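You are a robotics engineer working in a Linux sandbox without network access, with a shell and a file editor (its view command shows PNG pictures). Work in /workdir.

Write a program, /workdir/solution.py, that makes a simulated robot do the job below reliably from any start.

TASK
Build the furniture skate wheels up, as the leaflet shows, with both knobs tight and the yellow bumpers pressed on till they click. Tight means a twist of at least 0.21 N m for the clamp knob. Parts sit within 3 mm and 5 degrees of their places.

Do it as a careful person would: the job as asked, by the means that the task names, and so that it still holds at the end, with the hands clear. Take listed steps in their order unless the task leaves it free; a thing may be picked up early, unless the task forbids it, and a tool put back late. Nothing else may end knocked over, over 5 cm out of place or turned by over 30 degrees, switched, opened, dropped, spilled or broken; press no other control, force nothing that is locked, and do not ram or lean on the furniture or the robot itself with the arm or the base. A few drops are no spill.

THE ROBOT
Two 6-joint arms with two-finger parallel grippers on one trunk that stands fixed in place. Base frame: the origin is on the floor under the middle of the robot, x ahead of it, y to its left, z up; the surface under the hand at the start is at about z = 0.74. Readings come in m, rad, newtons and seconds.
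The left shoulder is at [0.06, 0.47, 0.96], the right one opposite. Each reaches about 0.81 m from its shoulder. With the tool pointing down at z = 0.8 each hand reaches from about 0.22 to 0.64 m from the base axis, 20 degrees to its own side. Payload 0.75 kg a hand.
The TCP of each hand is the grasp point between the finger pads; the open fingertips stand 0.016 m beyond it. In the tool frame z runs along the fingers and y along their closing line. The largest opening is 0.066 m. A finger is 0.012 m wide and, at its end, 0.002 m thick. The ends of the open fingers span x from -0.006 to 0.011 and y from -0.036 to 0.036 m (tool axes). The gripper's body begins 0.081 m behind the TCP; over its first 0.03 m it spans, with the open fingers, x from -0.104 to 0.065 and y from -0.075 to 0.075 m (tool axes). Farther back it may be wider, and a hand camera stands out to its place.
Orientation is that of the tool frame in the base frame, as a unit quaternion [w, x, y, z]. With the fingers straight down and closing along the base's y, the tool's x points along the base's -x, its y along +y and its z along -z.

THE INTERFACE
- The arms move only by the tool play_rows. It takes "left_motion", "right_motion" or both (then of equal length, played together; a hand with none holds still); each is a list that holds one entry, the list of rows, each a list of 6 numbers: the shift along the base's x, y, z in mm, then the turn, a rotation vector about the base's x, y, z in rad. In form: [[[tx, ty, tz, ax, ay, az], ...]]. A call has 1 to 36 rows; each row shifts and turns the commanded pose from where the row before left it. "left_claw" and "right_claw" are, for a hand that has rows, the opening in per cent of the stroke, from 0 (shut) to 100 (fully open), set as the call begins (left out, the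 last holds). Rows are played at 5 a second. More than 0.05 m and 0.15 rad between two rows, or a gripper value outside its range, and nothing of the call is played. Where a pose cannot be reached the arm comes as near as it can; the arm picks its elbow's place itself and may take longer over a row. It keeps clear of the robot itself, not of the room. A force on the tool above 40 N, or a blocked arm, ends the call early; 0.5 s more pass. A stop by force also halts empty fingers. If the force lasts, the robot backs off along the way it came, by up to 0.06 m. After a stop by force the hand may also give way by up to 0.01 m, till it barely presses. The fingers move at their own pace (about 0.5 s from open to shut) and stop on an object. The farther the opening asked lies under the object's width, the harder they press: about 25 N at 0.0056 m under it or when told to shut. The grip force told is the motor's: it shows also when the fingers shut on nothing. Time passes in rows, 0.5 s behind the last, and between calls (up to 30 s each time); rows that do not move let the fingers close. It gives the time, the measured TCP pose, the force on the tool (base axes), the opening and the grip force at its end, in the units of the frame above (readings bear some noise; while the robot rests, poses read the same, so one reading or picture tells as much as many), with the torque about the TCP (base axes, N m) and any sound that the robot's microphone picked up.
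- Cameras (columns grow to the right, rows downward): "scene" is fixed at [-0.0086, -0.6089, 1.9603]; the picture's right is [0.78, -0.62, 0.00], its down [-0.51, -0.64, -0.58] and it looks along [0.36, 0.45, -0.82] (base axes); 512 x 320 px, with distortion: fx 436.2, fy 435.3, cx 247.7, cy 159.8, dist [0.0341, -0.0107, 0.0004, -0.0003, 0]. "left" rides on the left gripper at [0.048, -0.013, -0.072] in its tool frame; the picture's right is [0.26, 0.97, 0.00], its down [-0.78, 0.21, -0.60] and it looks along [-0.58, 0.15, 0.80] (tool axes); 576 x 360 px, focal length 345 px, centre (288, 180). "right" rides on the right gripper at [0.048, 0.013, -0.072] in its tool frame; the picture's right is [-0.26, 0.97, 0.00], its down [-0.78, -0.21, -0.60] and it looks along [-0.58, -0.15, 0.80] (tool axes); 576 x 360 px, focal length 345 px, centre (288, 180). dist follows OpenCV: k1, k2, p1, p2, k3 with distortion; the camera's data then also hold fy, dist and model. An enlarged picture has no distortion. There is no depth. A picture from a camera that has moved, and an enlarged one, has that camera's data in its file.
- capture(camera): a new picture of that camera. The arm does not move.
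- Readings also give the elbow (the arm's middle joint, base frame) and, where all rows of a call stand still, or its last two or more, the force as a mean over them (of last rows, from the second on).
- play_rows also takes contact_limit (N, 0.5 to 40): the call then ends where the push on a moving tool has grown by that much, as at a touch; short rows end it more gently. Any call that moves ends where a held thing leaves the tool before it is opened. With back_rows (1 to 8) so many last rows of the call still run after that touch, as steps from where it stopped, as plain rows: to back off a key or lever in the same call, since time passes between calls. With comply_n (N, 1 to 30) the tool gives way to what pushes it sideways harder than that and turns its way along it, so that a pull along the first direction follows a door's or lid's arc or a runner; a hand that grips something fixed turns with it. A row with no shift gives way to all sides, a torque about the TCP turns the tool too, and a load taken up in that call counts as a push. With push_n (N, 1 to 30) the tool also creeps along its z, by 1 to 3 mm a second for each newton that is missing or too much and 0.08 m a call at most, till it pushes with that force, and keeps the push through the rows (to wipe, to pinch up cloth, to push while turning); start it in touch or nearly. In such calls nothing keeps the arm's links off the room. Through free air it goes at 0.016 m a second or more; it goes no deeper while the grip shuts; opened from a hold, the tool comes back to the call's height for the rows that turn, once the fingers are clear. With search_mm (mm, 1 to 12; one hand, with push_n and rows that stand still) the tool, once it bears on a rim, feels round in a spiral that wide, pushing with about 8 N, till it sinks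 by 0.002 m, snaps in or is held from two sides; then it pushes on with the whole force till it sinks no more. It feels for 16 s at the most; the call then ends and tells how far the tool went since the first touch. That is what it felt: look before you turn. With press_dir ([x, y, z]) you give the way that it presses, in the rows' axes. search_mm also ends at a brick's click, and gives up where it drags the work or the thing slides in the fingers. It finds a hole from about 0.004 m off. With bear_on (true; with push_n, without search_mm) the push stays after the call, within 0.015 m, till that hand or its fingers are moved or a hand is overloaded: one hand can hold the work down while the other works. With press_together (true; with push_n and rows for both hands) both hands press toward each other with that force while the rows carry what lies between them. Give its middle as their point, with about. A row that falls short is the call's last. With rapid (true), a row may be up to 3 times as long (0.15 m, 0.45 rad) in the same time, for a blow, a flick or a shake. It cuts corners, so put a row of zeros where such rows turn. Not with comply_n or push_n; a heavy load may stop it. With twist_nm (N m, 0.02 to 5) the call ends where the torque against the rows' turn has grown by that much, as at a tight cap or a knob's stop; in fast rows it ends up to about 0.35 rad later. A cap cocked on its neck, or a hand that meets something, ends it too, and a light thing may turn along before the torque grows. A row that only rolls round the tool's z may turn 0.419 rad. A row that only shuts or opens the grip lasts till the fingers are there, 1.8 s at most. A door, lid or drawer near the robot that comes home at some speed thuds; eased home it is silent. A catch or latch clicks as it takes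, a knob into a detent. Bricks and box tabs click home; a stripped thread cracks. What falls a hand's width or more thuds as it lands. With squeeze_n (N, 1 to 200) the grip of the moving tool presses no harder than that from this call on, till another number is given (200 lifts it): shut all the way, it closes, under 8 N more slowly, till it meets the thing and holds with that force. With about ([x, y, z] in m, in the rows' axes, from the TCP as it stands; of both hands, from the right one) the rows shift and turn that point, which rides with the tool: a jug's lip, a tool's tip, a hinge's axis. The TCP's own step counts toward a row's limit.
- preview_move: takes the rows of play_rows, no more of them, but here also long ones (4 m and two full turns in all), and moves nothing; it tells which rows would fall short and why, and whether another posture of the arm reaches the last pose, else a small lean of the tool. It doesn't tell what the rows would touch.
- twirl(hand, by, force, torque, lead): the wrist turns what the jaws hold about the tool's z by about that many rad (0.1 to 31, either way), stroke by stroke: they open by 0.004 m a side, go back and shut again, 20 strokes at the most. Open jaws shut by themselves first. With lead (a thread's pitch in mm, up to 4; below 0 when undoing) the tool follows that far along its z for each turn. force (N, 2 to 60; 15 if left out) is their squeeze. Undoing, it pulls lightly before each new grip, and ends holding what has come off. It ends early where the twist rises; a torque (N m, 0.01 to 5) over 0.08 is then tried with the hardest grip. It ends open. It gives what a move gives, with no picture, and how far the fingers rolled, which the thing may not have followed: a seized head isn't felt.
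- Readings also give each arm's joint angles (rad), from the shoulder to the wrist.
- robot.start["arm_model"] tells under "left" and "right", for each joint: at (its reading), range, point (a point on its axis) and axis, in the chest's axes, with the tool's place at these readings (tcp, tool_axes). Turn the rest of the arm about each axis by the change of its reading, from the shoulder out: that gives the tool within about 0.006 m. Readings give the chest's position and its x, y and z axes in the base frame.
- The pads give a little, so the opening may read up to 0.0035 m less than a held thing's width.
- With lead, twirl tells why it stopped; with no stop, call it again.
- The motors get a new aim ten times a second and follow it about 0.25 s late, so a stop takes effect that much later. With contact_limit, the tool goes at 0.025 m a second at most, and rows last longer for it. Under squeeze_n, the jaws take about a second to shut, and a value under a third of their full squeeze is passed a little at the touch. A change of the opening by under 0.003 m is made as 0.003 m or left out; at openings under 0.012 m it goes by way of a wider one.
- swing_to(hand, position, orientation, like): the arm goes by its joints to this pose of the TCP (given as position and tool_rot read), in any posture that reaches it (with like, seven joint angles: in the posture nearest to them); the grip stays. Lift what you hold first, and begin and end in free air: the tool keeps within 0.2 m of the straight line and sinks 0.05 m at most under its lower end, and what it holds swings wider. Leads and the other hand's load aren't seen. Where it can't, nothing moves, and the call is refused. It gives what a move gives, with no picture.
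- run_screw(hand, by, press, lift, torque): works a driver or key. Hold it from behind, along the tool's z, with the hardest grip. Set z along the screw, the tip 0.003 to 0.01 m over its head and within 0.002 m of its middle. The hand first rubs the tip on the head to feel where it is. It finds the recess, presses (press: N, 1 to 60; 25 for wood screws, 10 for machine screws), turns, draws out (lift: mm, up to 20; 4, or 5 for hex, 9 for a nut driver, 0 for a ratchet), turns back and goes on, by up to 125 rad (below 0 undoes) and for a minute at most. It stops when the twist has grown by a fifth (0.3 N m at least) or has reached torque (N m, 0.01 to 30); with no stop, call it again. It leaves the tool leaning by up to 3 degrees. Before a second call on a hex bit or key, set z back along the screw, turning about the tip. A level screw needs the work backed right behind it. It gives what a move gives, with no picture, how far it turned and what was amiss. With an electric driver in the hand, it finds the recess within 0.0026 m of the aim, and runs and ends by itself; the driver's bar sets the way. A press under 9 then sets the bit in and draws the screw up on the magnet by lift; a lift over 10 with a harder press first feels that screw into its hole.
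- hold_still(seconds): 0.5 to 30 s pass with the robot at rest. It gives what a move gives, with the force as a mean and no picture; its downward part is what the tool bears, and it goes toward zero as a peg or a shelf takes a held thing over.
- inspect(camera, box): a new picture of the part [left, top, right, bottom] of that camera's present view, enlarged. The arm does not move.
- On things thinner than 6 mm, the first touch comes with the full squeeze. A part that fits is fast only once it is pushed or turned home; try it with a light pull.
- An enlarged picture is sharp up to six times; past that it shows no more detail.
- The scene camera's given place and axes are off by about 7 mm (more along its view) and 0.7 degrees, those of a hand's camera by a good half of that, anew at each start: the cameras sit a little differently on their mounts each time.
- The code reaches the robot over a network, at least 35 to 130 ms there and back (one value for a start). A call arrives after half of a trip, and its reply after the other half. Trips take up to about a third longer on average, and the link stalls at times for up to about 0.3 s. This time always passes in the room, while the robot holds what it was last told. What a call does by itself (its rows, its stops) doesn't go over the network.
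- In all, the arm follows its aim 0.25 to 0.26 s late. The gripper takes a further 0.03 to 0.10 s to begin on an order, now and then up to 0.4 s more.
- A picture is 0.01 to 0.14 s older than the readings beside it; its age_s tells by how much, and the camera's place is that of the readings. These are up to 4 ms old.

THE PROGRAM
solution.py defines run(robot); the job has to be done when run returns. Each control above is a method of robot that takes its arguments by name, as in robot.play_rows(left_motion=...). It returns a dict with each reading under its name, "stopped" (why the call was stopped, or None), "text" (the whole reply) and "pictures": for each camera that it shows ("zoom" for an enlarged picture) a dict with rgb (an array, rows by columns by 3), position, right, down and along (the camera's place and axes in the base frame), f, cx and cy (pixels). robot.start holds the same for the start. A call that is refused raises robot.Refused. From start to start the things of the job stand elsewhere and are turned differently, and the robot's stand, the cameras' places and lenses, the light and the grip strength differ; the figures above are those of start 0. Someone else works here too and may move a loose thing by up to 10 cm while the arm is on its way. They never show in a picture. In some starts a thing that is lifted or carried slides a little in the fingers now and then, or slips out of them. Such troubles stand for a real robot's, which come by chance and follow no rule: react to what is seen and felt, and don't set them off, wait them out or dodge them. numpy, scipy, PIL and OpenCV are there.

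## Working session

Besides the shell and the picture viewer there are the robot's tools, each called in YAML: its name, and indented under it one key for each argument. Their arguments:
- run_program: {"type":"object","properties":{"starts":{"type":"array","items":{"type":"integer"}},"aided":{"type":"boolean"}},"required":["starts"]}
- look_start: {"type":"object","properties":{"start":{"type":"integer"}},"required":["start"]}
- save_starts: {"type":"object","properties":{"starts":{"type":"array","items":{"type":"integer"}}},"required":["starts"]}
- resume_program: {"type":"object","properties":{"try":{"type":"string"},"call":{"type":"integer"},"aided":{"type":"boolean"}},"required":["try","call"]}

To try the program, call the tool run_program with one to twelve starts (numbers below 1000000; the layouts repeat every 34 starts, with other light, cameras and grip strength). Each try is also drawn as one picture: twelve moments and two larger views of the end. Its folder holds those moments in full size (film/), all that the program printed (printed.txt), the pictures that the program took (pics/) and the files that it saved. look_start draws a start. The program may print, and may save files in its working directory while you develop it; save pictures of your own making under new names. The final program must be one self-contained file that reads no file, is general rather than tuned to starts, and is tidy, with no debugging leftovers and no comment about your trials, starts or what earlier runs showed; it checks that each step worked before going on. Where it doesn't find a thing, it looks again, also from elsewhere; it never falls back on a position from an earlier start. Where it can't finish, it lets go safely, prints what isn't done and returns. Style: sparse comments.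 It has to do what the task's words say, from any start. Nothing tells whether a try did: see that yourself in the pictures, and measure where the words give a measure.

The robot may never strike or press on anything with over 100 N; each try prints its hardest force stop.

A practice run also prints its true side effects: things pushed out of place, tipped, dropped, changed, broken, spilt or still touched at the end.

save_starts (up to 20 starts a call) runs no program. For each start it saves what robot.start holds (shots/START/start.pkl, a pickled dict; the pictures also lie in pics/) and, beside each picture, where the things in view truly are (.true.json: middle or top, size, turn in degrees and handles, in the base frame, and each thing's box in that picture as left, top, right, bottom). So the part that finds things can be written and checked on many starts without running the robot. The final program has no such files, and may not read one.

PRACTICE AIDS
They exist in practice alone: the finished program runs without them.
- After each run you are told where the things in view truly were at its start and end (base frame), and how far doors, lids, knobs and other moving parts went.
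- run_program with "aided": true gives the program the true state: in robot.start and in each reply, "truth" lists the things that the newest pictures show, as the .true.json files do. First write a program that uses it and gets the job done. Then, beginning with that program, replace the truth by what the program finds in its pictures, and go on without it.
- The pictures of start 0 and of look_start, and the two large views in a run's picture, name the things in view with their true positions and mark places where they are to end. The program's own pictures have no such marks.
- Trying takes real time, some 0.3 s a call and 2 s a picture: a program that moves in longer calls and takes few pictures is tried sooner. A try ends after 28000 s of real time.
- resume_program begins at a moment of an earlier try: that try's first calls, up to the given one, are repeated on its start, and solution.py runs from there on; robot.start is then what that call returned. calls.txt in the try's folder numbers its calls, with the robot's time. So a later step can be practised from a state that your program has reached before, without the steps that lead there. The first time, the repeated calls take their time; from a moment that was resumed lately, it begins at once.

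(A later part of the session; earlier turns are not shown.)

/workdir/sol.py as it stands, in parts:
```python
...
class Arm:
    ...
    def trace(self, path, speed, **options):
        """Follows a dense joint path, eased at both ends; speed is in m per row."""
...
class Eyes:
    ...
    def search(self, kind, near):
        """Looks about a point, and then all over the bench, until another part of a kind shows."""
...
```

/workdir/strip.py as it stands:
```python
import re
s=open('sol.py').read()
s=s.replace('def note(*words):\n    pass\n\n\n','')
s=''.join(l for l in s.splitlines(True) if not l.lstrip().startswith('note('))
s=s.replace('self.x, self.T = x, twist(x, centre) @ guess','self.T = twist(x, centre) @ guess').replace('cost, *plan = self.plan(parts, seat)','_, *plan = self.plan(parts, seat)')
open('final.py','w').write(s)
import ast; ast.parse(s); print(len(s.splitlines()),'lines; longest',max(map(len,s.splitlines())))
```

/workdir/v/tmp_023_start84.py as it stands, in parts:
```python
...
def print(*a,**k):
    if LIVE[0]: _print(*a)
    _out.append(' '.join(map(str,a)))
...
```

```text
calls 978 pics 84 time 1618 cpu 60

start 132: the program ran to its end; ended at 1660 s after 1054 calls; force stops 0; side effects: none; picture: runs/028_start132/film.png
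truly, at the start (base frame, m): castor middle [0.57, 0.265, 0.775], turned -90.0 degrees; castor middle [0.736, 0.315, 0.775], turned 92.0 degrees; castor middle [0.57, -0.205, 0.775], turned -90.0 degrees; castor middle [0.725, -0.288, 0.775], turned -80.0 degrees; keeper bar middle [0.723, 0.419, 0.76], turned -158.0 degrees; keeper bar middle [0.615, -0.295, 0.76], turned -90.0 degrees; corner bumper middle [0.492, 0.272, 0.764], turned 63.0 degrees; corner bumper middle [0.509, 0.379, 0.764], turned -179.0 degrees; corner bumper middle [0.419, -0.185, 0.758], turned 114.0 degrees; corner bumper middle [0.41, -0.284, 0.75], turned 156.0 degrees; clamp knob middle [0.6, 0.468, 0.767], turned -132.0 degrees; clamp knob middle [0.678, -0.36, 0.767], turned -146.0 degrees; castor wheel middle [0.57, -0.205, 0.788], turned to 0.0 degrees (shut 0.0, open 360.0); castor wheel middle [0.57, 0.265, 0.788], turned to 0.0 degrees (shut 0.0, open 360.0); skate deck middle [0.585, 0.03, 0.777], turned -90.0 degrees; skate job board middle [0.585, 0.03, 0.752], turned -90.0 degrees
truly, at the end (base frame, m): castor middle [0.65, 0.117, 0.796], turned -90.0 degrees; castor middle [0.522, 0.117, 0.796], turned 90.0 degrees; castor middle [0.649, -0.053, 0.796], turned -90.0 degrees; castor middle [0.521, -0.053, 0.796], turned -90.0 degrees; keeper bar middle [0.586, 0.117, 0.784], turned -91.0 degrees; keeper bar middle [0.586, -0.052, 0.784], turned -90.0 degrees; corner bumper middle [0.672, 0.169, 0.785], turned 95.0 degrees; corner bumper middle [0.498, 0.169, 0.785], turned 152.0 degrees; corner bumper middle [0.672, -0.105, 0.785], turned -8.0 degrees; corner bumper middle [0.498, -0.105, 0.785], turned 84.0 degrees; clamp knob middle [0.585, 0.117, 0.803], turned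 125.0 degrees; clamp knob middle [0.585, -0.053, 0.803], turned -164.0 degrees; towel middle [0.572, 0.686, 0.761], its own corners [[0.536, 0.659, 0.743], [0.622, 0.581, 0.743], [0.601, 0.842, 0.745], [0.438, 0.687, 0.744]], 30% lying open
truly, parts that move: castor wheel turns from 0 (shut) to 360 (open) degrees: 0 at the start, 0 to 0 on the way, 0 at the end; castor wheel turns from 0 (shut) to 360 (open) degrees: 0 at the start, 0 to 0 on the way, -0 at the end; castor wheel turns from 0 (shut) to 360 (open) degrees: 0 at the start, 0 to 0 on the way, 0 at the end; castor wheel turns from 0 (shut) to 360 (open) degrees: 0 at the start, 0 to 0 on the way, 0 at the end; castor wheel turns from 0 (shut) to 360 (open) degrees: 1.5 at the start, 1.5 to 1.5 on the way, 1.5 at the end; castor wheel turns from 0 (shut) to 360 (open) degrees: 1.7 at the start, 1.7 to 1.7 on the way, 1.7 at the end; castor wheel turns from 0 (shut) to 360 (open) degrees: -14.9 at the start, -32.2 to -0 on the way, -32.1 at the end; castor wheel turns from 0 (shut) to 360 (open) degrees: -15 at the start, -15 to -15 on the way, -15 at the end
castor: it lies otherwise than it seemed
castor: it is no longer where it was
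The skate is built.
calls 1055 pics 106 time 1660 cpu 72

start 139: the program ran to its end; ended at 1475 s after 921 calls; force stops 1, the hardest at 40 N; side effects: none; picture: runs/028_start139/film.png
truly, at the start (base frame, m): castor middle [0.57, 0.265, 0.775], turned -90.0 degrees; castor middle [0.645, 0.294, 0.775], turned 173.0 degrees; castor middle [0.57, -0.205, 0.775], turned -90.0 degrees; castor middle [0.623, -0.282, 0.775], turned -4.0 degrees; keeper bar middle [0.691, 0.456, 0.76], turned -112.0 degrees; keeper bar middle [0.633, -0.422, 0.756], turned 67.0 degrees; corner bumper middle [0.456, 0.26, 0.764], turned 81.0 degrees; corner bumper middle [0.49, 0.411, 0.764], turned 36.0 degrees; corner bumper middle [0.494, -0.383, 0.764], turned 92.0 degrees; corner bumper middle [0.449, -0.294, 0.764], turned 57.0 degrees; clamp knob middle [0.727, 0.362, 0.767], turned 74.0 degrees; clamp knob middle [0.698, -0.269, 0.767], turned 107.0 degrees; castor wheel middle [0.57, 0.265, 0.788], turned to -0.0 degrees (shut 0.0, open 360.0); skate deck middle [0.585, 0.03, 0.777], turned -90.0 degrees; skate job board middle [0.585, 0.03, 0.752], turned -90.0 degrees; castor wheel middle [0.57, -0.205, 0.788], turned to -0.0 degrees (shut 0.0, open 360.0)
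truly, at the end (base frame, m): castor middle [0.65, 0.117, 0.796], turned -90.0 degrees; castor middle [0.521, 0.116, 0.796], turned 90.0 degrees; castor middle [0.649, -0.053, 0.796], turned -90.0 degrees; castor middle [0.522, -0.053, 0.796], turned 90.0 degrees; keeper bar middle [0.586, 0.116, 0.784], turned -91.0 degrees; keeper bar middle [0.586, -0.053, 0.784], turned 90.0 degrees; corner bumper middle [0.672, 0.168, 0.785], turned 112.0 degrees; corner bumper middle [0.498, 0.168, 0.785], turned 5.0 degrees; corner bumper middle [0.498, -0.106, 0.785], turned 117.0 degrees; corner bumper middle [0.672, -0.106, 0.785], turned 5.0 degrees; clamp knob middle [0.585, 0.116, 0.803], turned -49.0 degrees; clamp knob middle [0.585, -0.054, 0.803], turned 81.0 degrees; orange t-shirt middle [0.571, -0.57, 0.772], its own corners (two of the hem, then the upper outer ends) [[0.486, -0.585, 0.742], [0.563, -0.567, 0.741], [0.619, -0.669, 0.741], [0.514, -0.497, 0.741]], the middle of its top edge [0.661, -0.599, 0.742], 20% lying open; towel middle [0.572, 0.686, 0.761], its own corners [[0.536, 0.659, 0.743], [0.622, 0.581, 0.743], [0.601, 0.842, 0.745], [0.438, 0.687, 0.744]], 30% lying open
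truly, parts that move: castor wheel turns from 0 (shut) to 360 (open) degrees: -0 at the start, -0 to -0 on the way, -0 at the end; castor wheel turns from 0 (shut) to 360 (open) degrees: -0 at the start, -0 to -0 on the way, -0 at the end; castor wheel turns from 0 (shut) to 360 (open) degrees: -0 at the start, -0 to -0 on the way, -0 at the end; castor wheel turns from 0 (shut) to 360 (open) degrees: -0 at the start, -0 to -0 on the way, -0 at the end; castor wheel turns from 0 (shut) to 360 (open) degrees: -0 at the start, -17.9 to 138.4 on the way, 138.4 at the end; castor wheel turns from 0 (shut) to 360 (open) degrees: -16.7 at the start, -16.7 to -16.7 on the way, -16.7 at the end; castor wheel turns from 0 (shut) to 360 (open) degrees: -16.7 at the start, -16.7 to -16.7 on the way, -16.7 at the end; castor wheel turns from 0 (shut) to 360 (open) degrees: -16.8 at the start, -16.8 to -16.8 on the way, -16.8 at the end
bumper: the fingers did not close on it
The skate is built.
calls 922 pics 82 time 1475 cpu 50

start 143: the program ran to its end; ended at 1589 s after 935 calls; force stops 0; side effects: none; picture: runs/028_start143/film.png
truly, at the start (base frame, m): castor middle [0.562, 0.278, 0.775], turned 3.0 degrees; castor middle [0.587, 0.491, 0.771], turned 140.0 degrees; castor middle [0.57, -0.205, 0.775], turned -90.0 degrees; castor middle [0.68, -0.205, 0.775], turned -90.0 degrees; keeper bar middle [0.704, 0.351, 0.76], turned 51.0 degrees; keeper bar middle [0.677, -0.305, 0.76], turned 12.0 degrees; corner bumper middle [0.48, 0.255, 0.764], turned 90.0 degrees; corner bumper middle [0.481, 0.384, 0.764], turned -29.0 degrees; corner bumper middle [0.48, -0.195, 0.764], turned 90.0 degrees; corner bumper middle [0.439, -0.327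, 0.764], turned 90.0 degrees; clamp knob middle [0.674, 0.438, 0.767], turned -27.0 degrees; clamp knob middle [0.567, -0.382, 0.767], turned 145.0 degrees; castor wheel middle [0.57, -0.205, 0.788], turned to -0.0 degrees (shut 0.0, open 360.0); skate deck middle [0.585, 0.03, 0.777], turned -90.0 degrees; skate job board middle [0.585, 0.03, 0.752], turned -90.0 degrees; castor wheel middle [0.562, 0.278, 0.788], turned to 0.0 degrees (shut 0.0, open 360.0)
truly, at the end (base frame, m): castor middle [0.521, 0.117, 0.796], turned -90.0 degrees; castor middle [0.65, 0.117, 0.796], turned 90.0 degrees; castor middle [0.522, -0.053, 0.796], turned -90.0 degrees; castor middle [0.65, -0.052, 0.796], turned -90.0 degrees; keeper bar middle [0.586, 0.116, 0.784], turned 89.0 degrees; keeper bar middle [0.586, -0.052, 0.784], turned -90.0 degrees; corner bumper middle [0.673, 0.169, 0.785], turned 128.0 degrees; corner bumper middle [0.499, 0.169, 0.785], turned -65.0 degrees; corner bumper middle [0.499, -0.105, 0.785], turned 105.0 degrees; corner bumper middle [0.673, -0.105, 0.785], turned 2.0 degrees; clamp knob middle [0.586, 0.117, 0.803], turned -117.0 degrees; clamp knob middle [0.586, -0.053, 0.803], turned 130.0 degrees; orange t-shirt middle [0.571, -0.571, 0.772], its own corners (two of the hem, then the upper outer ends) [[0.486, -0.585, 0.742], [0.563, -0.567, 0.741], [0.619, -0.669, 0.741], [0.514, -0.497, 0.741]], the middle of its top edge [0.661, -0.599, 0.742], 20% lying open; towel middle [0.572, 0.686, 0.761], its own corners [[0.536, 0.659, 0.743], [0.622, 0.581, 0.743], [0.601, 0.842, 0.745], [0.438, 0.687, 0.744]], 30% lying open
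truly, parts that move: castor wheel turns from 0 (shut) to 360 (open) degrees: -0 at the start, -0 to -0 on the way, -0 at the end; castor wheel turns from 0 (shut) to 360 (open) degrees: 0 at the start, 0 to 0 on the way, -0 at the end; castor wheel turns from 0 (shut) to 360 (open) degrees: -16 at the start, -16 to -16 on the way, -16 at the end; castor wheel turns from 0 (shut) to 360 (open) degrees: 0 at the start, 0 to 3.1 on the way, 3.1 at the end; castor wheel turns from 0 (shut) to 360 (open) degrees: -0 at the start, -0 to -0 on the way, -0 at the end; castor wheel turns from 0 (shut) to 360 (open) degrees: -1.1 at the start, -1.1 to -1.1 on the way, -1.1 at the end; castor wheel turns from 0 (shut) to 360 (open) degrees: -0.5 at the start, -0.5 to -0.5 on the way, -0.5 at the end; castor wheel turns from 0 (shut) to 360 (open) degrees: -18.7 at the start, -18.7 to -18.7 on the way, -18.7 at the end
The skate is built.
calls 936 pics 75 time 1589 cpu 42

start 151: the program ran to its end; ended at 1466 s after 916 calls; force stops 0; side effects: none; picture: runs/028_start151/film.png
truly, at the start (base frame, m): castor middle [0.57, 0.265, 0.775], turned -90.0 degrees; castor middle [0.728, 0.352, 0.775], turned 37.0 degrees; castor middle [0.57, -0.205, 0.775], turned -90.0 degrees; castor middle [0.731, -0.295, 0.775], turned 55.0 degrees; keeper bar middle [0.644, 0.364, 0.76], turned -15.0 degrees; keeper bar middle [0.601, -0.375, 0.76], turned -6.0 degrees; corner bumper middle [0.495, 0.45, 0.764], turned -160.0 degrees; corner bumper middle [0.436, 0.367, 0.764], turned 110.0 degrees; corner bumper middle [0.448, -0.209, 0.764], turned 117.0 degrees; corner bumper middle [0.411, -0.267, 0.757], turned 88.0 degrees; clamp knob middle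 [0.705, 0.443, 0.767], turned 87.0 degrees; clamp knob middle [0.672, -0.375, 0.767], turned 132.0 degrees; castor wheel middle [0.57, 0.265, 0.788], turned to -0.0 degrees (shut 0.0, open 360.0); castor wheel middle [0.57, -0.205, 0.788], turned to -0.0 degrees (shut 0.0, open 360.0); skate deck middle [0.585, 0.03, 0.777], turned -90.0 degrees; skate job board middle [0.585, 0.03, 0.752], turned -90.0 degrees
truly, at the end (base frame, m): castor middle [0.647, 0.114, 0.796], turned -90.0 degrees; castor middle [0.519, 0.115, 0.796], turned 89.0 degrees; castor middle [0.648, -0.055, 0.796], turned -90.0 degrees; castor middle [0.52, -0.055, 0.796], turned 90.0 degrees; keeper bar middle [0.583, 0.114, 0.784], turned -91.0 degrees; keeper bar middle [0.584, -0.054, 0.784], turned 90.0 degrees; corner bumper middle [0.496, 0.167, 0.785], turned 153.0 degrees; corner bumper middle [0.67, 0.167, 0.785], turned 142.0 degrees; corner bumper middle [0.67, -0.107, 0.785], turned 100.0 degrees; corner bumper middle [0.496, -0.107, 0.785], turned -81.0 degrees; clamp knob middle [0.583, 0.115, 0.803], turned -17.0 degrees; clamp knob middle [0.583, -0.055, 0.803], turned 96.0 degrees; orange t-shirt middle [0.571, -0.571, 0.772], its own corners (two of the hem, then the upper outer ends) [[0.486, -0.585, 0.742], [0.563, -0.567, 0.741], [0.619, -0.669, 0.741], [0.514, -0.497, 0.741]], the middle of its top edge [0.661, -0.599, 0.742], 20% lying open; towel middle [0.572, 0.686, 0.761], its own corners [[0.536, 0.659, 0.743], [0.622, 0.581, 0.743], [0.601, 0.842, 0.745], [0.438, 0.687, 0.744]], 30% lying open
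truly, parts that move: castor wheel turns from 0 (shut) to 360 (open) degrees: -0 at the start, -0 to -0 on the way, -0 at the end; castor wheel turns from 0 (shut) to 360 (open) degrees: -0 at the start, -0 to -0 on the way, -0 at the end; castor wheel turns from 0 (shut) to 360 (open) degrees: -0 at the start, -64 to -0 on the way, -64 at the end; castor wheel turns from 0 (shut) to 360 (open) degrees: 0 at the start, -0.3 to 0 on the way, -0.3 at the end; castor wheel turns from 0 (shut) to 360 (open) degrees: 0 at the start, 0 to 0 on the way, -0 at the end; castor wheel turns from 0 (shut) to 360 (open) degrees: 0.2 at the start, 0.2 to 0.2 on the way, 0.2 at the end; castor wheel turns from 0 (shut) to 360 (open) degrees: -15.4 at the start, -15.4 to -15.4 on the way, -15.4 at the end; castor wheel turns from 0 (shut) to 360 (open) degrees: -1 at the start, -1 to -1 on the way, -1 at the end
The skate is built.
calls 917 pics 71 time 1466 cpu 48

start 181: the program ran to its end; ended at 1470 s after 870 calls; force stops 1, the hardest at 40 N; side effects: none; picture: runs/028_start181/film.png
truly, at the start (base frame, m): castor middle [0.57, 0.265, 0.775], turned -90.0 degrees; castor middle [0.723, 0.3, 0.775], turned 65.0 degrees; castor middle [0.57, -0.205, 0.775], turned -90.0 degrees; castor middle [0.736, -0.252, 0.775], turned 162.0 degrees; keeper bar middle [0.658, 0.479, 0.758], turned 177.0 degrees; keeper bar middle [0.637, -0.295, 0.76], turned 99.0 degrees; corner bumper middle [0.493, 0.273, 0.764], turned 47.0 degrees; corner bumper middle [0.503, 0.36, 0.764], turned -14.0 degrees; corner bumper middle [0.48, -0.195, 0.764], turned 90.0 degrees; corner bumper middle [0.457, -0.304, 0.764], turned 180.0 degrees; clamp knob middle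 [0.555, 0.446, 0.767], turned -4.0 degrees; clamp knob middle [0.672, -0.445, 0.755], turned 14.0 degrees; castor wheel middle [0.57, 0.265, 0.788], turned to -0.0 degrees (shut 0.0, open 360.0); skate deck middle [0.585, 0.03, 0.777], turned -90.0 degrees; skate job board middle [0.585, 0.03, 0.752], turned -90.0 degrees; castor wheel middle [0.57, -0.205, 0.788], turned to -0.0 degrees (shut 0.0, open 360.0)
truly, at the end (base frame, m): castor middle [0.649, 0.114, 0.796], turned -90.0 degrees; castor middle [0.521, 0.115, 0.796], turned 90.0 degrees; castor middle [0.649, -0.055, 0.796], turned -90.0 degrees; castor middle [0.521, -0.055, 0.796], turned 90.0 degrees; keeper bar middle [0.586, 0.115, 0.784], turned 89.0 degrees; keeper bar middle [0.585, -0.055, 0.784], turned 89.0 degrees; corner bumper middle [0.672, 0.167, 0.785], turned 75.0 degrees; corner bumper middle [0.498, 0.167, 0.785], turned -43.0 degrees; corner bumper middle [0.672, -0.107, 0.785], turned 78.0 degrees; corner bumper middle [0.498, -0.107, 0.785], turned -159.0 degrees; clamp knob middle [0.585, 0.115, 0.803], turned -98.0 degrees; clamp knob middle [0.585, -0.055, 0.803], turned 112.0 degrees; orange t-shirt middle [0.571, -0.571, 0.772], its own corners (two of the hem, then the upper outer ends) [[0.486, -0.585, 0.742], [0.563, -0.567, 0.741], [0.619, -0.669, 0.741], [0.514, -0.497, 0.741]], the middle of its top edge [0.661, -0.599, 0.742], 20% lying open; towel middle [0.572, 0.686, 0.761], its own corners [[0.536, 0.659, 0.743], [0.622, 0.581, 0.743], [0.601, 0.842, 0.745], [0.438, 0.687, 0.744]], 30% lying open
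truly, parts that move: castor wheel turns from 0 (shut) to 360 (open) degrees: -0 at the start, -0 to -0 on the way, -0 at the end; castor wheel turns from 0 (shut) to 360 (open) degrees: -0 at the start, -0 to 0.1 on the way, 0.1 at the end; castor wheel turns from 0 (shut) to 360 (open) degrees: 0 at the start, -0.4 to 0 on the way, -0.4 at the end; castor wheel turns from 0 (shut) to 360 (open) degrees: -0 at the start, -0 to -0 on the way, 0 at the end; castor wheel turns from 0 (shut) to 360 (open) degrees: 0.3 at the start, 0.3 to 0.3 on the way, 0.3 at the end; castor wheel turns from 0 (shut) to 360 (open) degrees: -18.3 at the start, -18.3 to -18.3 on the way, -18.3 at the end; castor wheel turns from 0 (shut) to 360 (open) degrees: -18.3 at the start, -18.3 to -18.3 on the way, -18.3 at the end; castor wheel turns from 0 (shut) to 360 (open) degrees: -18.4 at the start, -18.4 to -18.4 on the way, -18.4 at the end
castor: it is no longer where it was
The skate is built.
calls 871 pics 76 time 1470 cpu 61
```

```bash
cd /workdir; cat > chk.py <<'E'
import sys,re
for s in sys.argv[2:]:
    L=open('/workdir/runs/%s_start%s/trace.txt'%(sys.argv[1],s)).read().splitlines()
    last={}
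    for l in L:
        m=re.search(r'refit (castor|keeper bar|clamp knob|bumper) sc (\S+).* at \[\s*(\S+)\s+(\S+)\s+(\S+)\]',l)
        if m and abs(float(m[3]))<100 and abs(float(m[4]))<150 and float(m[2])>.5: last[m[1][:2],round(float(m[3])/45),round(float(m[4])/45)]=m[3]+','+m[4]+','+m[5]
    tq=[L[i].split()[-1] for i in range(len(L)-1) if 'twist miss' in L[i] and 'look' in L[i+1]]
    print(s,'snaps',sum('heard: snap' in l for l in L),'last twist',tq,' '.join(k[0]+'('+v+')' for k,v in last.items()))
E
python3 chk.py 028 123 124 129 131; python3 - <<'E'
import cv2,glob,numpy as np
ims=[cv2.resize(cv2.imread(sorted(glob.glob('/workdir/runs/028_start%d/film/*.png'%s))[-1]),(512,320)) for s in (123,124,129,131)]
cv2.imwrite('/workdir/v/m.png',np.vstack([np.hstack(ims[:2]),np.hstack(ims[2:])]))
E
```

```text
123 snaps 4 last twist ['0.57'] ca(64.2,-84.2,0.7) ca(-63.7,-84.3,-0.4) ca(64.4,84.3,0.9) ca(-63.1,84.7,-0.9) ke(0.4,84.6,1.4) ke(0.7,-84.8,1.6) cl(-0.4,-85.7,14.2) cl(-0.9,85.7,14.9) bu(86.3,137.3,0.2) bu(-86.8,137.4,0.5) bu(87.0,-136.6,-0.1) bu(-87.0,-137.1,-0.6)
124 snaps 4 last twist ['0.51', '0.55'] ca(63.5,-85.2,-0.1) ca(-63.4,-84.5,0.1) ca(64.4,85.3,-0.5) ca(-64.0,84.8,-0.0) ke(-0.6,84.3,1.3) ke(0.1,-84.7,2.3) cl(-1.0,-85.0,15.2) cl(-0.2,84.8,14.8) bu(86.8,136.9,0.2) bu(-87.0,137.4,-0.4) bu(87.7,-136.5,-0.5) bu(-87.5,-137.8,-3.1)
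129 snaps 4 last twist ['0.56', '0.46'] ca(64.6,-84.6,-0.0) ca(-64.5,-84.4,-0.7) ca(64.8,85.1,-0.1) ca(-63.9,84.7,0.1) ke(0.4,84.0,1.4) ke(1.5,-84.3,2.3) cl(-1.0,-85.3,14.8) cl(-0.5,84.8,14.7) bu(86.7,137.0,-0.5) bu(-86.7,136.8,0.8) bu(86.8,-136.8,-0.5) bu(-87.6,-137.6,-3.2)
131 snaps 4 last twist ['0.45', '0.53'] ca(64.2,-84.5,0.2) ca(-64.1,-85.3,0.5) ca(64.6,84.6,0.2) ca(-64.0,84.8,-0.9) ke(0.4,84.4,1.6) ke(0.6,-85.0,1.8) cl(-0.5,-84.7,14.6) cl(-0.2,85.5,14.1) bu(86.2,137.4,0.5) bu(-86.6,137.5,-1.5) bu(87.0,-137.0,-0.4) bu(-87.1,-136.6,-1.6)
```

View /workdir/v/m.png

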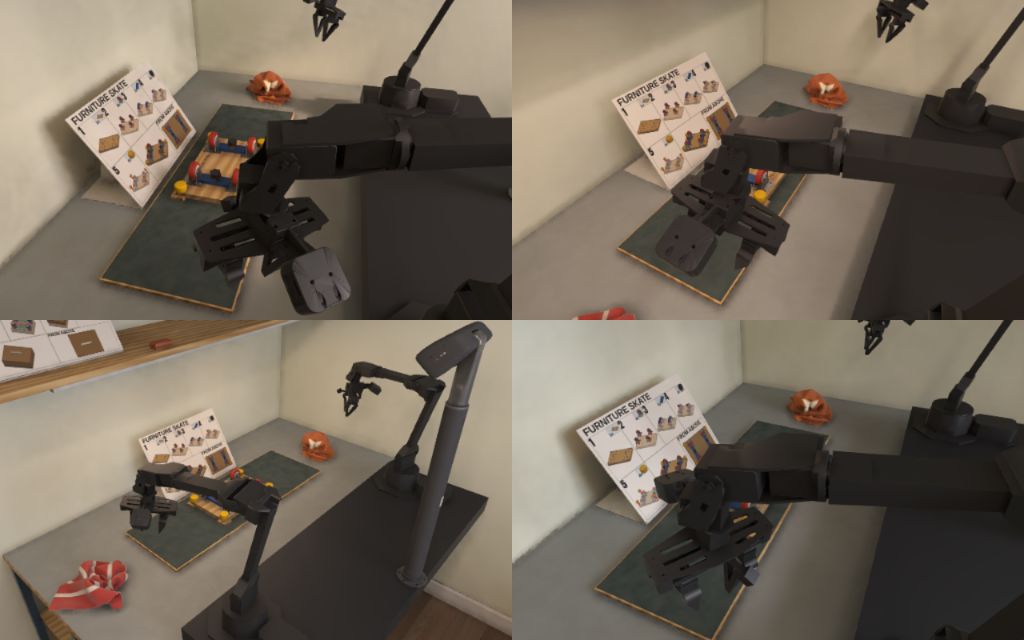

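```bash
cd /workdir; grep -nE "PLAN clamp|^[a-z]|STUDY|sweep|! " runs/028_start123/trace.txt | cut -c1-170 | head -30; n=$(grep -n "twist miss" runs/028_start123/trace.txt | cut -d: -f1 | awk 'NR>1&&$1-p>40{print p}{p=$1}' | head -1); sed -n "$((n-8)),$((n+4))p" runs/028_start123/trace.txt | cut -c1-150
```

```text
165:166 242.2 PLAN clamp knob [0.0 -85.0 15.0] right cost 0.6 from [-18.1 -389.9 -21.1]  lean 25 q [  4  34 102  24  24 135] -> lean 25 q [ 32  53  55  12  51 145]
186:191 284.5   sweep right 50 24.99999999999999
296:392 !  ["right hand out of reach, approached as far as the arm can: row 1 (row 1: the arm can't take that pose from this posture; short by 0.0 m and 0.052 rad)"]
299:394 677.6 PLAN clamp knob [0.0 85.0 15.0] left cost 1.0 from [50.1 432.5 -21.1]  lean 26 q [  -4   42   84  -12   30 -154] -> lean 25 q [ -34   60   42  -11   57 -148
303:clamp knob: it lies otherwise than it seemed
304:399 693.1 PLAN clamp knob [0.0 85.0 15.0] left cost 1.0 from [44.7 420.8 -20.1]  lean 30 q [-11  41  88  28  25 137] -> lean 30 q [-39  54  56   8  42 168]
309:clamp knob: it is no longer where it was
316:411 718.9 STUDY clamp knob 3 rank 0.80 n 158 at [15.6 359.9 -21.3] yaw -155 lean 2.1 afloat -0.7 []
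317:411 718.9 PLAN clamp knob [0.0 85.0 15.0] left cost 1.4 from [15.6 359.9 -21.3]  lean 36 q [ -5  41  93 -53  30 -88] -> lean 35 q [ -30   58   49  -30   51 -119]
381:478 798.8   sweep left 30 29.99999999999998
601:1048 ! stopped in row 1 (left hand): the force on the tool passed its limit a []
606:1060 ! stopped in row 4 (left hand): the torque grew by the amount asked; the []
652:1114 !  ['heard: snap']
680:1145 !  ['heard: snap']
705:1172 !  ['heard: snap']
732:1199 !  ['heard: snap']
383 667.3   twist miss [0.1 -1.1 0.5 0.2 0.8 11.7] F [12.1, 8.4, 2.5] M [-0.09, 0.42, 0.39] w 30.3 tq 0.33
384 668.1   twist miss [0.2 -1.2 0.5 0.5 0.6 14.5] F [8.4, 6.0, 1.9] M [0.01, 0.34, 0.41] w 30.3 tq 0.35
385 668.9   twist miss [-0.0 -1.5 0.6 0.5 1.1 17.9] F [15.3, 8.8, 1.1] M [-0.03, 0.34, 0.4] w 30.3 tq 0.35
386 669.7   twist miss [-0.1 -1.6 0.8 0.4 1.1 21.1] F [11.1, 7.2, 1.0] M [-0.01, 0.22, 0.37] w 29.9 tq 0.33
387 670.5   twist miss [0.2 -1.3 1.0 -0.1 0.5 25.5] F [13.8, 9.8, 0.4] M [0.08, 0.12, 0.22] w 29.6 tq 0.18
388 671.4   twist miss [1.0 -0.8 0.7 0.4 0.7 28.9] F [-9.8, -7.9, -2.1] M [0.2, -0.38, 0.21] w 29.2 tq 0.20
389 672.2   twist miss [0.8 -0.9 1.0 0.7 0.7 31.2] F [-9.0, -8.0, 8.1] M [0.03, 0.24, 0.41] w 29.2 tq 0.37
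390 673.0   twist miss [0.5 -1.2 0.9 0.9 0.8 33.9] F [-3.7, -3.4, 8.6] M [-0.01, 0.05, 0.52] w 29.2 tq 0.49
391 673.8   twist miss [0.4 -1.4 1.0 0.9 0.9 37.3] F [-16.2, -12.6, 8.4] M [0.21, -0.15, 0.59] w 29.2 tq 0.53
392 !  ["right hand out of reach, approached as far as the arm can: row 1 (row 1: the arm can't take that pose from this posture; short by 0.0 m and 0
394 677.6 look right share 0.76 n 267 x [0.3 0.2 -0.2 -0.1 0.3 -0.1] sd [0.3 0.1 0.2 0.1 0.1 0.1]
394 677.6   refit clamp knob sc 0.71 n 65 shown 1.00 at [-0.4 -85.7 14.2] yaw -20 lean 1.6 x [-0.9 -0.5 -0.6 -0.2 -1.5 -19.9]
394 677.6 PLAN clamp knob [0.0 85.0 15.0] left cost 1.0 from [50.1 432.5 -21.1]  lean 26 q [  -4   42   84  -12   30 -154] -> lean 25 q [ -34   60   4
```

```bash
cd /workdir; for s in 128 131; do echo == $s; n=$(grep -n "not where it was put" runs/028_start$s/trace.txt | cut -d: -f1|head -1); sed -n "$((n-9)),$((n+9))p" runs/028_start$s/trace.txt | cut -c1-165; done
```

```text
== 128
668 1074.9   twist miss [-0.3 -0.1 0.6 1.2 -0.4 8.9] F [-21.8, -20.0, 10.4] M [0.22, -0.06, 0.42] w 30.2 tq 0.36
669 1075.7   twist miss [-0.5 -0.5 0.7 1.3 0.1 12.1] F [-19.3, -19.4, 9.3] M [0.19, -0.08, 0.46] w 30.2 tq 0.40
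670 1076.7   twist miss [-0.9 -0.8 0.6 1.1 -0.0 15.7] F [-18.5, -18.4, 8.9] M [0.13, -0.17, 0.38] w 30.4 tq 0.34
671 1077.5   twist miss [-1.9 -1.5 0.6 0.8 -0.1 19.4] F [-17.0, -19.1, 8.4] M [0.11, -0.11, 0.43] w 30.2 tq 0.39
672 1078.3   twist miss [-2.5 -1.7 0.3 0.6 -0.3 22.7] F [-16.0, -18.7, 8.3] M [0.18, -0.02, 0.4] w 29.9 tq 0.33
673 1079.1   twist miss [-2.9 -1.6 0.5 0.0 -0.0 26.5] F [-14.4, -16.6, 6.9] M [0.23, -0.05, 0.36] w 29.6 tq 0.28
681 1090.8   eased miss [3.1 -8.1 -15.7 0.9 -0.5 -1.6] F [-12.9, -3.6, 19.7] M [0.0, -0.49, 0.08] w 45.0 tq 0.15
685 1094.8 look right share 0.68 n 391 x [1.3 1.0 0.2 0.0 0.3 -0.3] sd [0.2 0.1 0.1 0.0 0.1 0.1]
685 1094.8   refit clamp knob sc 0.56 n 58 shown 1.00 at [-0.4 -85.9 15.0] yaw -35 lean 1.0 x [-0.7 -0.8 -0.4 -0.3 -0.9 -13.9]
clamp knob: it is not where it was put
688 1102.1 look right share 0.80 n 821 x [0.8 1.1 -0.4 -0.0 -0.0 -0.3] sd [0.3 0.2 0.2 0.1 0.1 0.0]
688 1102.1   found clamp knob sc 0.91 n 41 shown 1.00 at [-0.3 -85.7 13.9] yaw 24 lean 2.1 x [-0.9 1.9 8.9 -0.5 2.1 8.7]
690 1105.2 look right share 0.71 n 680 x [0.5 1.0 -0.2 -0.0 0.1 -0.2] sd [0.2 0.1 0.1 0.1 0.1 0.0]
692 1108.0 look right share 0.74 n 418 x [0.5 1.6 -0.3 -0.0 0.1 -0.5] sd [0.1 0.2 0.2 0.1 0.1 0.1]
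694 1113.7 look right share 0.73 n 633 x [0.8 0.6 0.2 0.1 0.1 -0.2] sd [0.1 0.1 0.1 0.0 0.0 0.0]
696 1120.9 look right share 0.70 n 670 x [0.4 0.2 0.9 0.0 -0.1 -0.0] sd [0.1 0.1 0.2 0.0 0.1 0.0]
698 1125.4 look right share 0.77 n 522 x [0.5 0.9 -0.4 -0.1 0.1 -0.2] sd [0.1 0.2 0.2 0.1 0.1 0.0]
698 1125.4 STUDY clamp knob 2 rank 0.74 n 112 at [0.5 -84.8 15.0] yaw -96 lean 2.6 afloat 14.5 []
700 1131.2 look right share 0.72 n 383 x [0.6 0.2 0.5 0.0 0.2 -0.1] sd [0.2 0.1 0.1 0.0 0.1 0.1]
== 131
144 217.5   width 0.0313
147 222.2 look right share 0.67 n 128 x [0.5 0.5 1.3 -0.1 0.2 -0.3] sd [0.6 0.5 0.4 0.1 0.1 0.1]
147 222.2   held keeper bar sc 0.54 n 60 shown 1.00 at [-81.2 -219.6 18.7] yaw -176 lean 8.9 x [19.4 0.8 -2.4 0.4 -4.7 1.1]
149 226.7   step [-1.1 0.5 -6.6] asked 6.3
150 227.8   step [-0.8 0.7 -2.3] asked 2.3
151 228.8   step [-0.5 0.3 -0.0] asked -1.7
154 231.8 look right share 0.77 n 176 x [-2.5 -1.5 -0.6 0.2 -0.5 0.1] sd [0.8 0.7 0.3 0.0 0.1 0.2]
154 231.8   refit keeper bar sc 0.70 n 59 shown 1.00 at [-96.2 -218.1 -21.0] yaw -177 lean 0.1 x [3.3 2.2 0.2 -0.1 -0.1 0.1]
154 231.8   found clamp knob sc 0.53 n 30 shown 1.00 at [-61.9 -232.9 6.7] yaw 20 lean 176.4 x [-5.6 4.4 1.8 -0.6 3.5 -1.2]
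keeper bar: it is not where it was put
157 242.3 look right share 0.76 n 322 x [0.5 0.1 0.3 -0.2 0.0 0.1] sd [0.6 0.4 0.6 0.1 0.1 0.1]
157 242.3   found keeper bar sc 1.00 n 85 shown 1.00 at [-100.2 -218.2 -20.8] yaw 4 lean 0.0 x [0.1 0.2 0.4 0.0 -0.0 4.0]
157 242.3   found clamp knob sc 0.61 n 17 shown 0.65 at [-75.7 -103.7 7.5] yaw 3 lean 19.9 x [-1.9 3.5 1.3 19.5 3.8 3.3]
157 242.3   found clamp knob sc 0.81 n 45 shown 1.00 at [-4.2 -245.3 -21.1] yaw 25 lean 0.6 x [0.3 -0.3 -0.1 0.0 -0.6 9.7]
159 245.1 look right share 0.87 n 279 x [0.0 -0.9 -0.2 0.2 0.0 0.0] sd [0.4 0.4 0.6 0.2 0.2 0.1]
161 247.7 look right share 0.91 n 269 x [0.6 -0.6 0.5 0.1 0.0 -0.1] sd [0.2 0.2 0.3 0.1 0.1 0.0]
163 251.6 look right share 0.81 n 287 x [0.2 0.1 -0.3 0.1 0.1 0.1] sd [0.3 0.5 0.6 0.2 0.1 0.1]
163 251.6 STUDY keeper bar 3 rank 0.95 n 456 at [-100.0 -218.4 -21.1] yaw -176 lean 0.3 afloat -0.1 []
163 251.6 PLAN keeper bar [0.0 -85.0 3.0] right cost 1.9 from [-100.0 -218.4 -21.1]  lean 30 q [  39   36  103  -46   25 -104] -> lean 30 q [  44   65   37  -22   60
```

```bash
cd /workdir; python3 strip.py; cmp final.py final_027.py && cp final.py solution.py; cmp solution.py runs/027_start106/solution.py && echo same; grep -nE "note\(|open\(|pickle|truth|trial|start ?[0-9]" solution.py
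```

```text
1842 lines; longest 125
same
```

run_program:
  starts: [126,127,134,135,136,137,138,140,141,144,145,146]

```text
start 126: the program ran to its end; ended at 1045 s after 600 calls; force stops 0; side effects: none; picture: runs/029_start126/film.png
truly, at the start (base frame, m): castor middle [0.52, 0.165, 0.775], turned -90.0 degrees; castor middle [0.5, 0.382, 0.773], turned 137.0 degrees; castor middle [0.563, -0.345, 0.775], turned 176.0 degrees; castor middle [0.684, -0.334, 0.775], turned -45.0 degrees; keeper bar middle [0.622, 0.246, 0.76], turned -49.0 degrees; keeper bar middle [0.579, -0.418, 0.76], turned 106.0 degrees; corner bumper middle [0.339, 0.166, 0.75], turned -111.0 degrees; corner bumper middle [0.404, 0.191, 0.764], turned -129.0 degrees; corner bumper middle [0.418, -0.319, 0.764], turned 38.0 degrees; corner bumper middle [0.483, -0.405, 0.764], turned 159.0 degrees; clamp knob middle [0.621, 0.326, 0.767], turned -128.0 degrees; clamp knob middle [0.594, -0.486, 0.767], turned -169.0 degrees; castor wheel middle [0.563, -0.345, 0.788], turned to 0.0 degrees (shut 0.0, open 360.0); castor wheel middle [0.52, 0.165, 0.788], turned to -0.0 degrees (shut 0.0, open 360.0); skate deck middle [0.535, -0.07, 0.777], turned -90.0 degrees; skate job board middle [0.535, -0.07, 0.752], turned -90.0 degrees
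truly, at the end (base frame, m): castor middle [0.471, 0.016, 0.796], turned -90.0 degrees; castor middle [0.599, 0.016, 0.796], turned 90.0 degrees; castor middle [0.599, -0.154, 0.796], turned -90.0 degrees; castor middle [0.472, -0.153, 0.796], turned 90.0 degrees; keeper bar middle [0.535, 0.016, 0.784], turned -91.0 degrees; keeper bar middle [0.536, -0.154, 0.784], turned -91.0 degrees; corner bumper middle [0.448, 0.068, 0.785], turned -127.0 degrees; corner bumper middle [0.622, 0.068, 0.785], turned -65.0 degrees; corner bumper middle [0.448, -0.206, 0.785], turned 53.0 degrees; corner bumper middle [0.622, -0.206, 0.785], turned 174.0 degrees; clamp knob middle [0.535, 0.016, 0.803], turned 159.0 degrees; clamp knob middle [0.535, -0.154, 0.803], turned 173.0 degrees; towel middle [0.522, 0.586, 0.761], its own corners [[0.486, 0.559, 0.743], [0.572, 0.481, 0.743], [0.551, 0.742, 0.745], [0.388, 0.587, 0.744]], 30% lying open; orange t-shirt middle [0.521, -0.671, 0.772], its own corners (two of the hem, then the upper outer ends) [[0.436, -0.685, 0.742], [0.513, -0.667, 0.741], [0.569, -0.769, 0.741], [0.464, -0.597, 0.741]], the middle of its top edge [0.611, -0.699, 0.742], 20% lying open
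truly, parts that move: castor wheel turns from 0 (shut) to 360 (open) degrees: 0 at the start, 0 to 0 on the way, 0 at the end; castor wheel turns from 0 (shut) to 360 (open) degrees: -0 at the start, -0 to -0 on the way, 0 at the end; castor wheel turns from 0 (shut) to 360 (open) degrees: -8.6 at the start, -8.6 to -8.6 on the way, -8.6 at the end; castor wheel turns from 0 (shut) to 360 (open) degrees: -0 at the start, -0 to 0.7 on the way, 0.7 at the end; castor wheel turns from 0 (shut) to 360 (open) degrees: 4.9 at the start, 4.9 to 4.9 on the way, 4.9 at the end; castor wheel turns from 0 (shut) to 360 (open) degrees: 4.8 at the start, 4.8 to 4.8 on the way, 4.8 at the end; castor wheel turns from 0 (shut) to 360 (open) degrees: 13.8 at the start, 13.8 to 14.2 on the way, 14.2 at the end; castor wheel turns from 0 (shut) to 360 (open) degrees: 14.4 at the start, 14.4 to 14.4 on the way, 14.4 at the end
castor: it is no longer where it was
The skate is built.

start 127: the program ran to its end; ended at 1159 s after 652 calls; force stops 0; side effects: none; picture: runs/029_start127/film.png
truly, at the start (base frame, m): castor middle [0.507, 0.227, 0.775], turned 142.0 degrees; castor middle [0.533, 0.349, 0.775], turned -169.0 degrees; castor middle [0.646, -0.342, 0.775], turned -50.0 degrees; castor middle [0.63, -0.255, 0.775], turned -90.0 degrees; keeper bar middle [0.629, 0.31, 0.76], turned 90.0 degrees; keeper bar middle [0.503, -0.396, 0.76], turned -154.0 degrees; corner bumper middle [0.43, 0.205, 0.764], turned 90.0 degrees; corner bumper middle [0.341, 0.236, 0.75], turned 137.0 degrees; corner bumper middle [0.39, -0.254, 0.764], turned -63.0 degrees; corner bumper middle [0.401, -0.335, 0.764], turned -148.0 degrees; clamp knob middle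 [0.655, 0.368, 0.767], turned 15.0 degrees; clamp knob middle [0.588, -0.419, 0.767], turned -42.0 degrees; castor wheel middle [0.507, 0.227, 0.788], turned to -0.0 degrees (shut 0.0, open 360.0); skate deck middle [0.535, -0.02, 0.777], turned -90.0 degrees; skate job board middle [0.535, -0.02, 0.752], turned -90.0 degrees; castor wheel middle [0.533, 0.349, 0.788], turned to -0.0 degrees (shut 0.0, open 360.0)
truly, at the end (base frame, m): castor middle [0.601, 0.064, 0.796], turned 90.0 degrees; castor middle [0.473, 0.064, 0.796], turned 90.0 degrees; castor middle [0.473, -0.105, 0.796], turned 90.0 degrees; castor middle [0.6, -0.106, 0.796], turned -90.0 degrees; keeper bar middle [0.537, 0.065, 0.784], turned 89.0 degrees; keeper bar middle [0.537, -0.105, 0.784], turned -90.0 degrees; corner bumper middle [0.623, 0.117, 0.785], turned 106.0 degrees; corner bumper middle [0.449, 0.117, 0.785], turned 127.0 degrees; corner bumper middle [0.623, -0.157, 0.785], turned -78.0 degrees; corner bumper middle [0.449, -0.157, 0.785], turned -119.0 degrees; clamp knob middle [0.536, 0.065, 0.803], turned -72.0 degrees; clamp knob middle [0.536, -0.105, 0.803], turned -38.0 degrees; orange t-shirt middle [0.521, -0.621, 0.772], its own corners (two of the hem, then the upper outer ends) [[0.436, -0.635, 0.742], [0.513, -0.617, 0.741], [0.569, -0.719, 0.741], [0.464, -0.547, 0.741]], the middle of its top edge [0.611, -0.649, 0.742], 20% lying open; towel middle [0.522, 0.636, 0.761], its own corners [[0.486, 0.609, 0.743], [0.572, 0.531, 0.743], [0.551, 0.792, 0.745], [0.388, 0.637, 0.744]], 30% lying open
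truly, parts that move: castor wheel turns from 0 (shut) to 360 (open) degrees: -0 at the start, -0 to -0 on the way, 0 at the end; castor wheel turns from 0 (shut) to 360 (open) degrees: -0 at the start, -0 to -0 on the way, 0 at the end; castor wheel turns from 0 (shut) to 360 (open) degrees: 0 at the start, 0 to 0 on the way, 0 at the end; castor wheel turns from 0 (shut) to 360 (open) degrees: 0 at the start, 0 to 0.6 on the way, 0.6 at the end; castor wheel turns from 0 (shut) to 360 (open) degrees: 0.6 at the start, 0.6 to 0.6 on the way, 0.6 at the end; castor wheel turns from 0 (shut) to 360 (open) degrees: 0.4 at the start, 0.4 to 0.4 on the way, 0.4 at the end; castor wheel turns from 0 (shut) to 360 (open) degrees: 0.4 at the start, 0.4 to 0.4 on the way, 0.4 at the end; castor wheel turns from 0 (shut) to 360 (open) degrees: 0.4 at the start, 0.4 to 0.4 on the way, 0.4 at the end
clamp knob: the fingers did not close on it
The skate is built.

start 134: the program ran to its end; ended at 1338 s after 712 calls; force stops 0; side effects: none; picture: runs/029_start134/film.png
truly, at the start (base frame, m): castor middle [0.529, 0.239, 0.775], turned -14.0 degrees; castor middle [0.707, 0.257, 0.772], turned 126.0 degrees; castor middle [0.573, -0.443, 0.775], turned -26.0 degrees; castor middle [0.667, -0.331, 0.775], turned 160.0 degrees; keeper bar middle [0.653, 0.362, 0.76], turned -47.0 degrees; keeper bar middle [0.643, -0.439, 0.76], turned -179.0 degrees; corner bumper middle [0.465, 0.411, 0.764], turned 150.0 degrees; corner bumper middle [0.441, 0.341, 0.764], turned -53.0 degrees; corner bumper middle [0.394, -0.248, 0.764], turned -75.0 degrees; corner bumper middle [0.346, -0.307, 0.75], turned -142.0 degrees; clamp knob middle [0.543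, 0.369, 0.767], turned 106.0 degrees; clamp knob middle [0.5, -0.423, 0.767], turned -8.0 degrees; castor wheel middle [0.529, 0.239, 0.788], turned to 0.0 degrees (shut 0.0, open 360.0); skate deck middle [0.535, -0.02, 0.777], turned -90.0 degrees; skate job board middle [0.535, -0.02, 0.752], turned -90.0 degrees
truly, at the end (base frame, m): castor middle [0.6, 0.064, 0.796], turned -90.0 degrees; castor middle [0.472, 0.065, 0.796], turned 90.0 degrees; castor middle [0.6, -0.106, 0.796], turned 90.0 degrees; castor middle [0.472, -0.105, 0.796], turned -90.0 degrees; keeper bar middle [0.536, 0.064, 0.784], turned -91.0 degrees; keeper bar middle [0.535, -0.105, 0.784], turned 90.0 degrees; corner bumper middle [0.449, 0.117, 0.785], turned 105.0 degrees; corner bumper middle [0.622, -0.158, 0.785], turned -84.0 degrees; corner bumper middle [0.448, -0.157, 0.785], turned -114.0 degrees; clamp knob middle [0.536, 0.065, 0.803], turned 21.0 degrees; clamp knob middle [0.535, -0.105, 0.803], turned -32.0 degrees; orange t-shirt middle [0.521, -0.621, 0.772], its own corners (two of the hem, then the upper outer ends) [[0.436, -0.635, 0.742], [0.513, -0.617, 0.741], [0.569, -0.719, 0.741], [0.464, -0.547, 0.741]], the middle of its top edge [0.611, -0.649, 0.742], 20% lying open; towel middle [0.522, 0.636, 0.761], its own corners [[0.486, 0.609, 0.743], [0.572, 0.531, 0.743], [0.551, 0.792, 0.745], [0.388, 0.637, 0.744]], 30% lying open
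truly, parts that move: castor wheel turns from 0 (shut) to 360 (open) degrees: 0 at the start, -2.3 to 30.3 on the way, 30.3 at the end; castor wheel turns from 0 (shut) to 360 (open) degrees: 0 at the start, 0 to 0 on the way, 0 at the end; castor wheel turns from 0 (shut) to 360 (open) degrees: 0 at the start, -0.3 to 0.1 on the way, -0.3 at the end; castor wheel turns from 0 (shut) to 360 (open) degrees: 3.9 at the start, 3.9 to 3.9 on the way, 3.9 at the end; castor wheel turns from 0 (shut) to 360 (open) degrees: -0 at the start, -0 to -0 on the way, 0 at the end; castor wheel turns from 0 (shut) to 360 (open) degrees: -1.9 at the start, -1.9 to -1.9 on the way, -1.9 at the end; castor wheel turns from 0 (shut) to 360 (open) degrees: -2 at the start, -2 to -2 on the way, -2 at the end; castor wheel turns from 0 (shut) to 360 (open) degrees: -2.3 at the start, -2.3 to -2.3 on the way, -2.3 at the end
keeper bar: stopped in row 15 (right hand): the held thing left the tool; the commanded pose is now the measured one
keeper bar: no way was found to bring it there
keeper bar: no way was found to bring it there
keeper bar: the fingers did not close on it
bumper: it is not where it was put
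The skate is built.

start 135: the program ran to its end; ended at 1133 s after 678 calls; force stops 0; side effects: none; picture: runs/029_start135/film.png
truly, at the start (base frame, m): castor middle [0.52, 0.215, 0.775], turned -90.0 degrees; castor middle [0.704, 0.299, 0.772], turned 107.0 degrees; castor middle [0.52, -0.255, 0.775], turned -90.0 degrees; castor middle [0.661, -0.277, 0.775], turned -62.0 degrees; keeper bar middle [0.565, 0.305, 0.76], turned -90.0 degrees; keeper bar middle [0.506, -0.408, 0.76], turned 12.0 degrees; corner bumper middle [0.462, 0.39, 0.764], turned -107.0 degrees; corner bumper middle [0.346, 0.237, 0.75], turned 77.0 degrees; corner bumper middle [0.43, -0.245, 0.764], turned 90.0 degrees; corner bumper middle [0.435, -0.379, 0.764], turned 179.0 degrees; clamp knob middle [0.664, 0.378, 0.767], turned 6.0 degrees; clamp knob middle [0.602, -0.451, 0.767], turned 128.0 degrees; castor wheel middle [0.52, -0.255, 0.788], turned to -0.0 degrees (shut 0.0, open 360.0); castor wheel middle [0.52, 0.215, 0.788], turned to -0.0 degrees (shut 0.0, open 360.0); skate deck middle [0.535, -0.02, 0.777], turned -90.0 degrees; skate job board middle [0.535, -0.02, 0.752], turned -90.0 degrees
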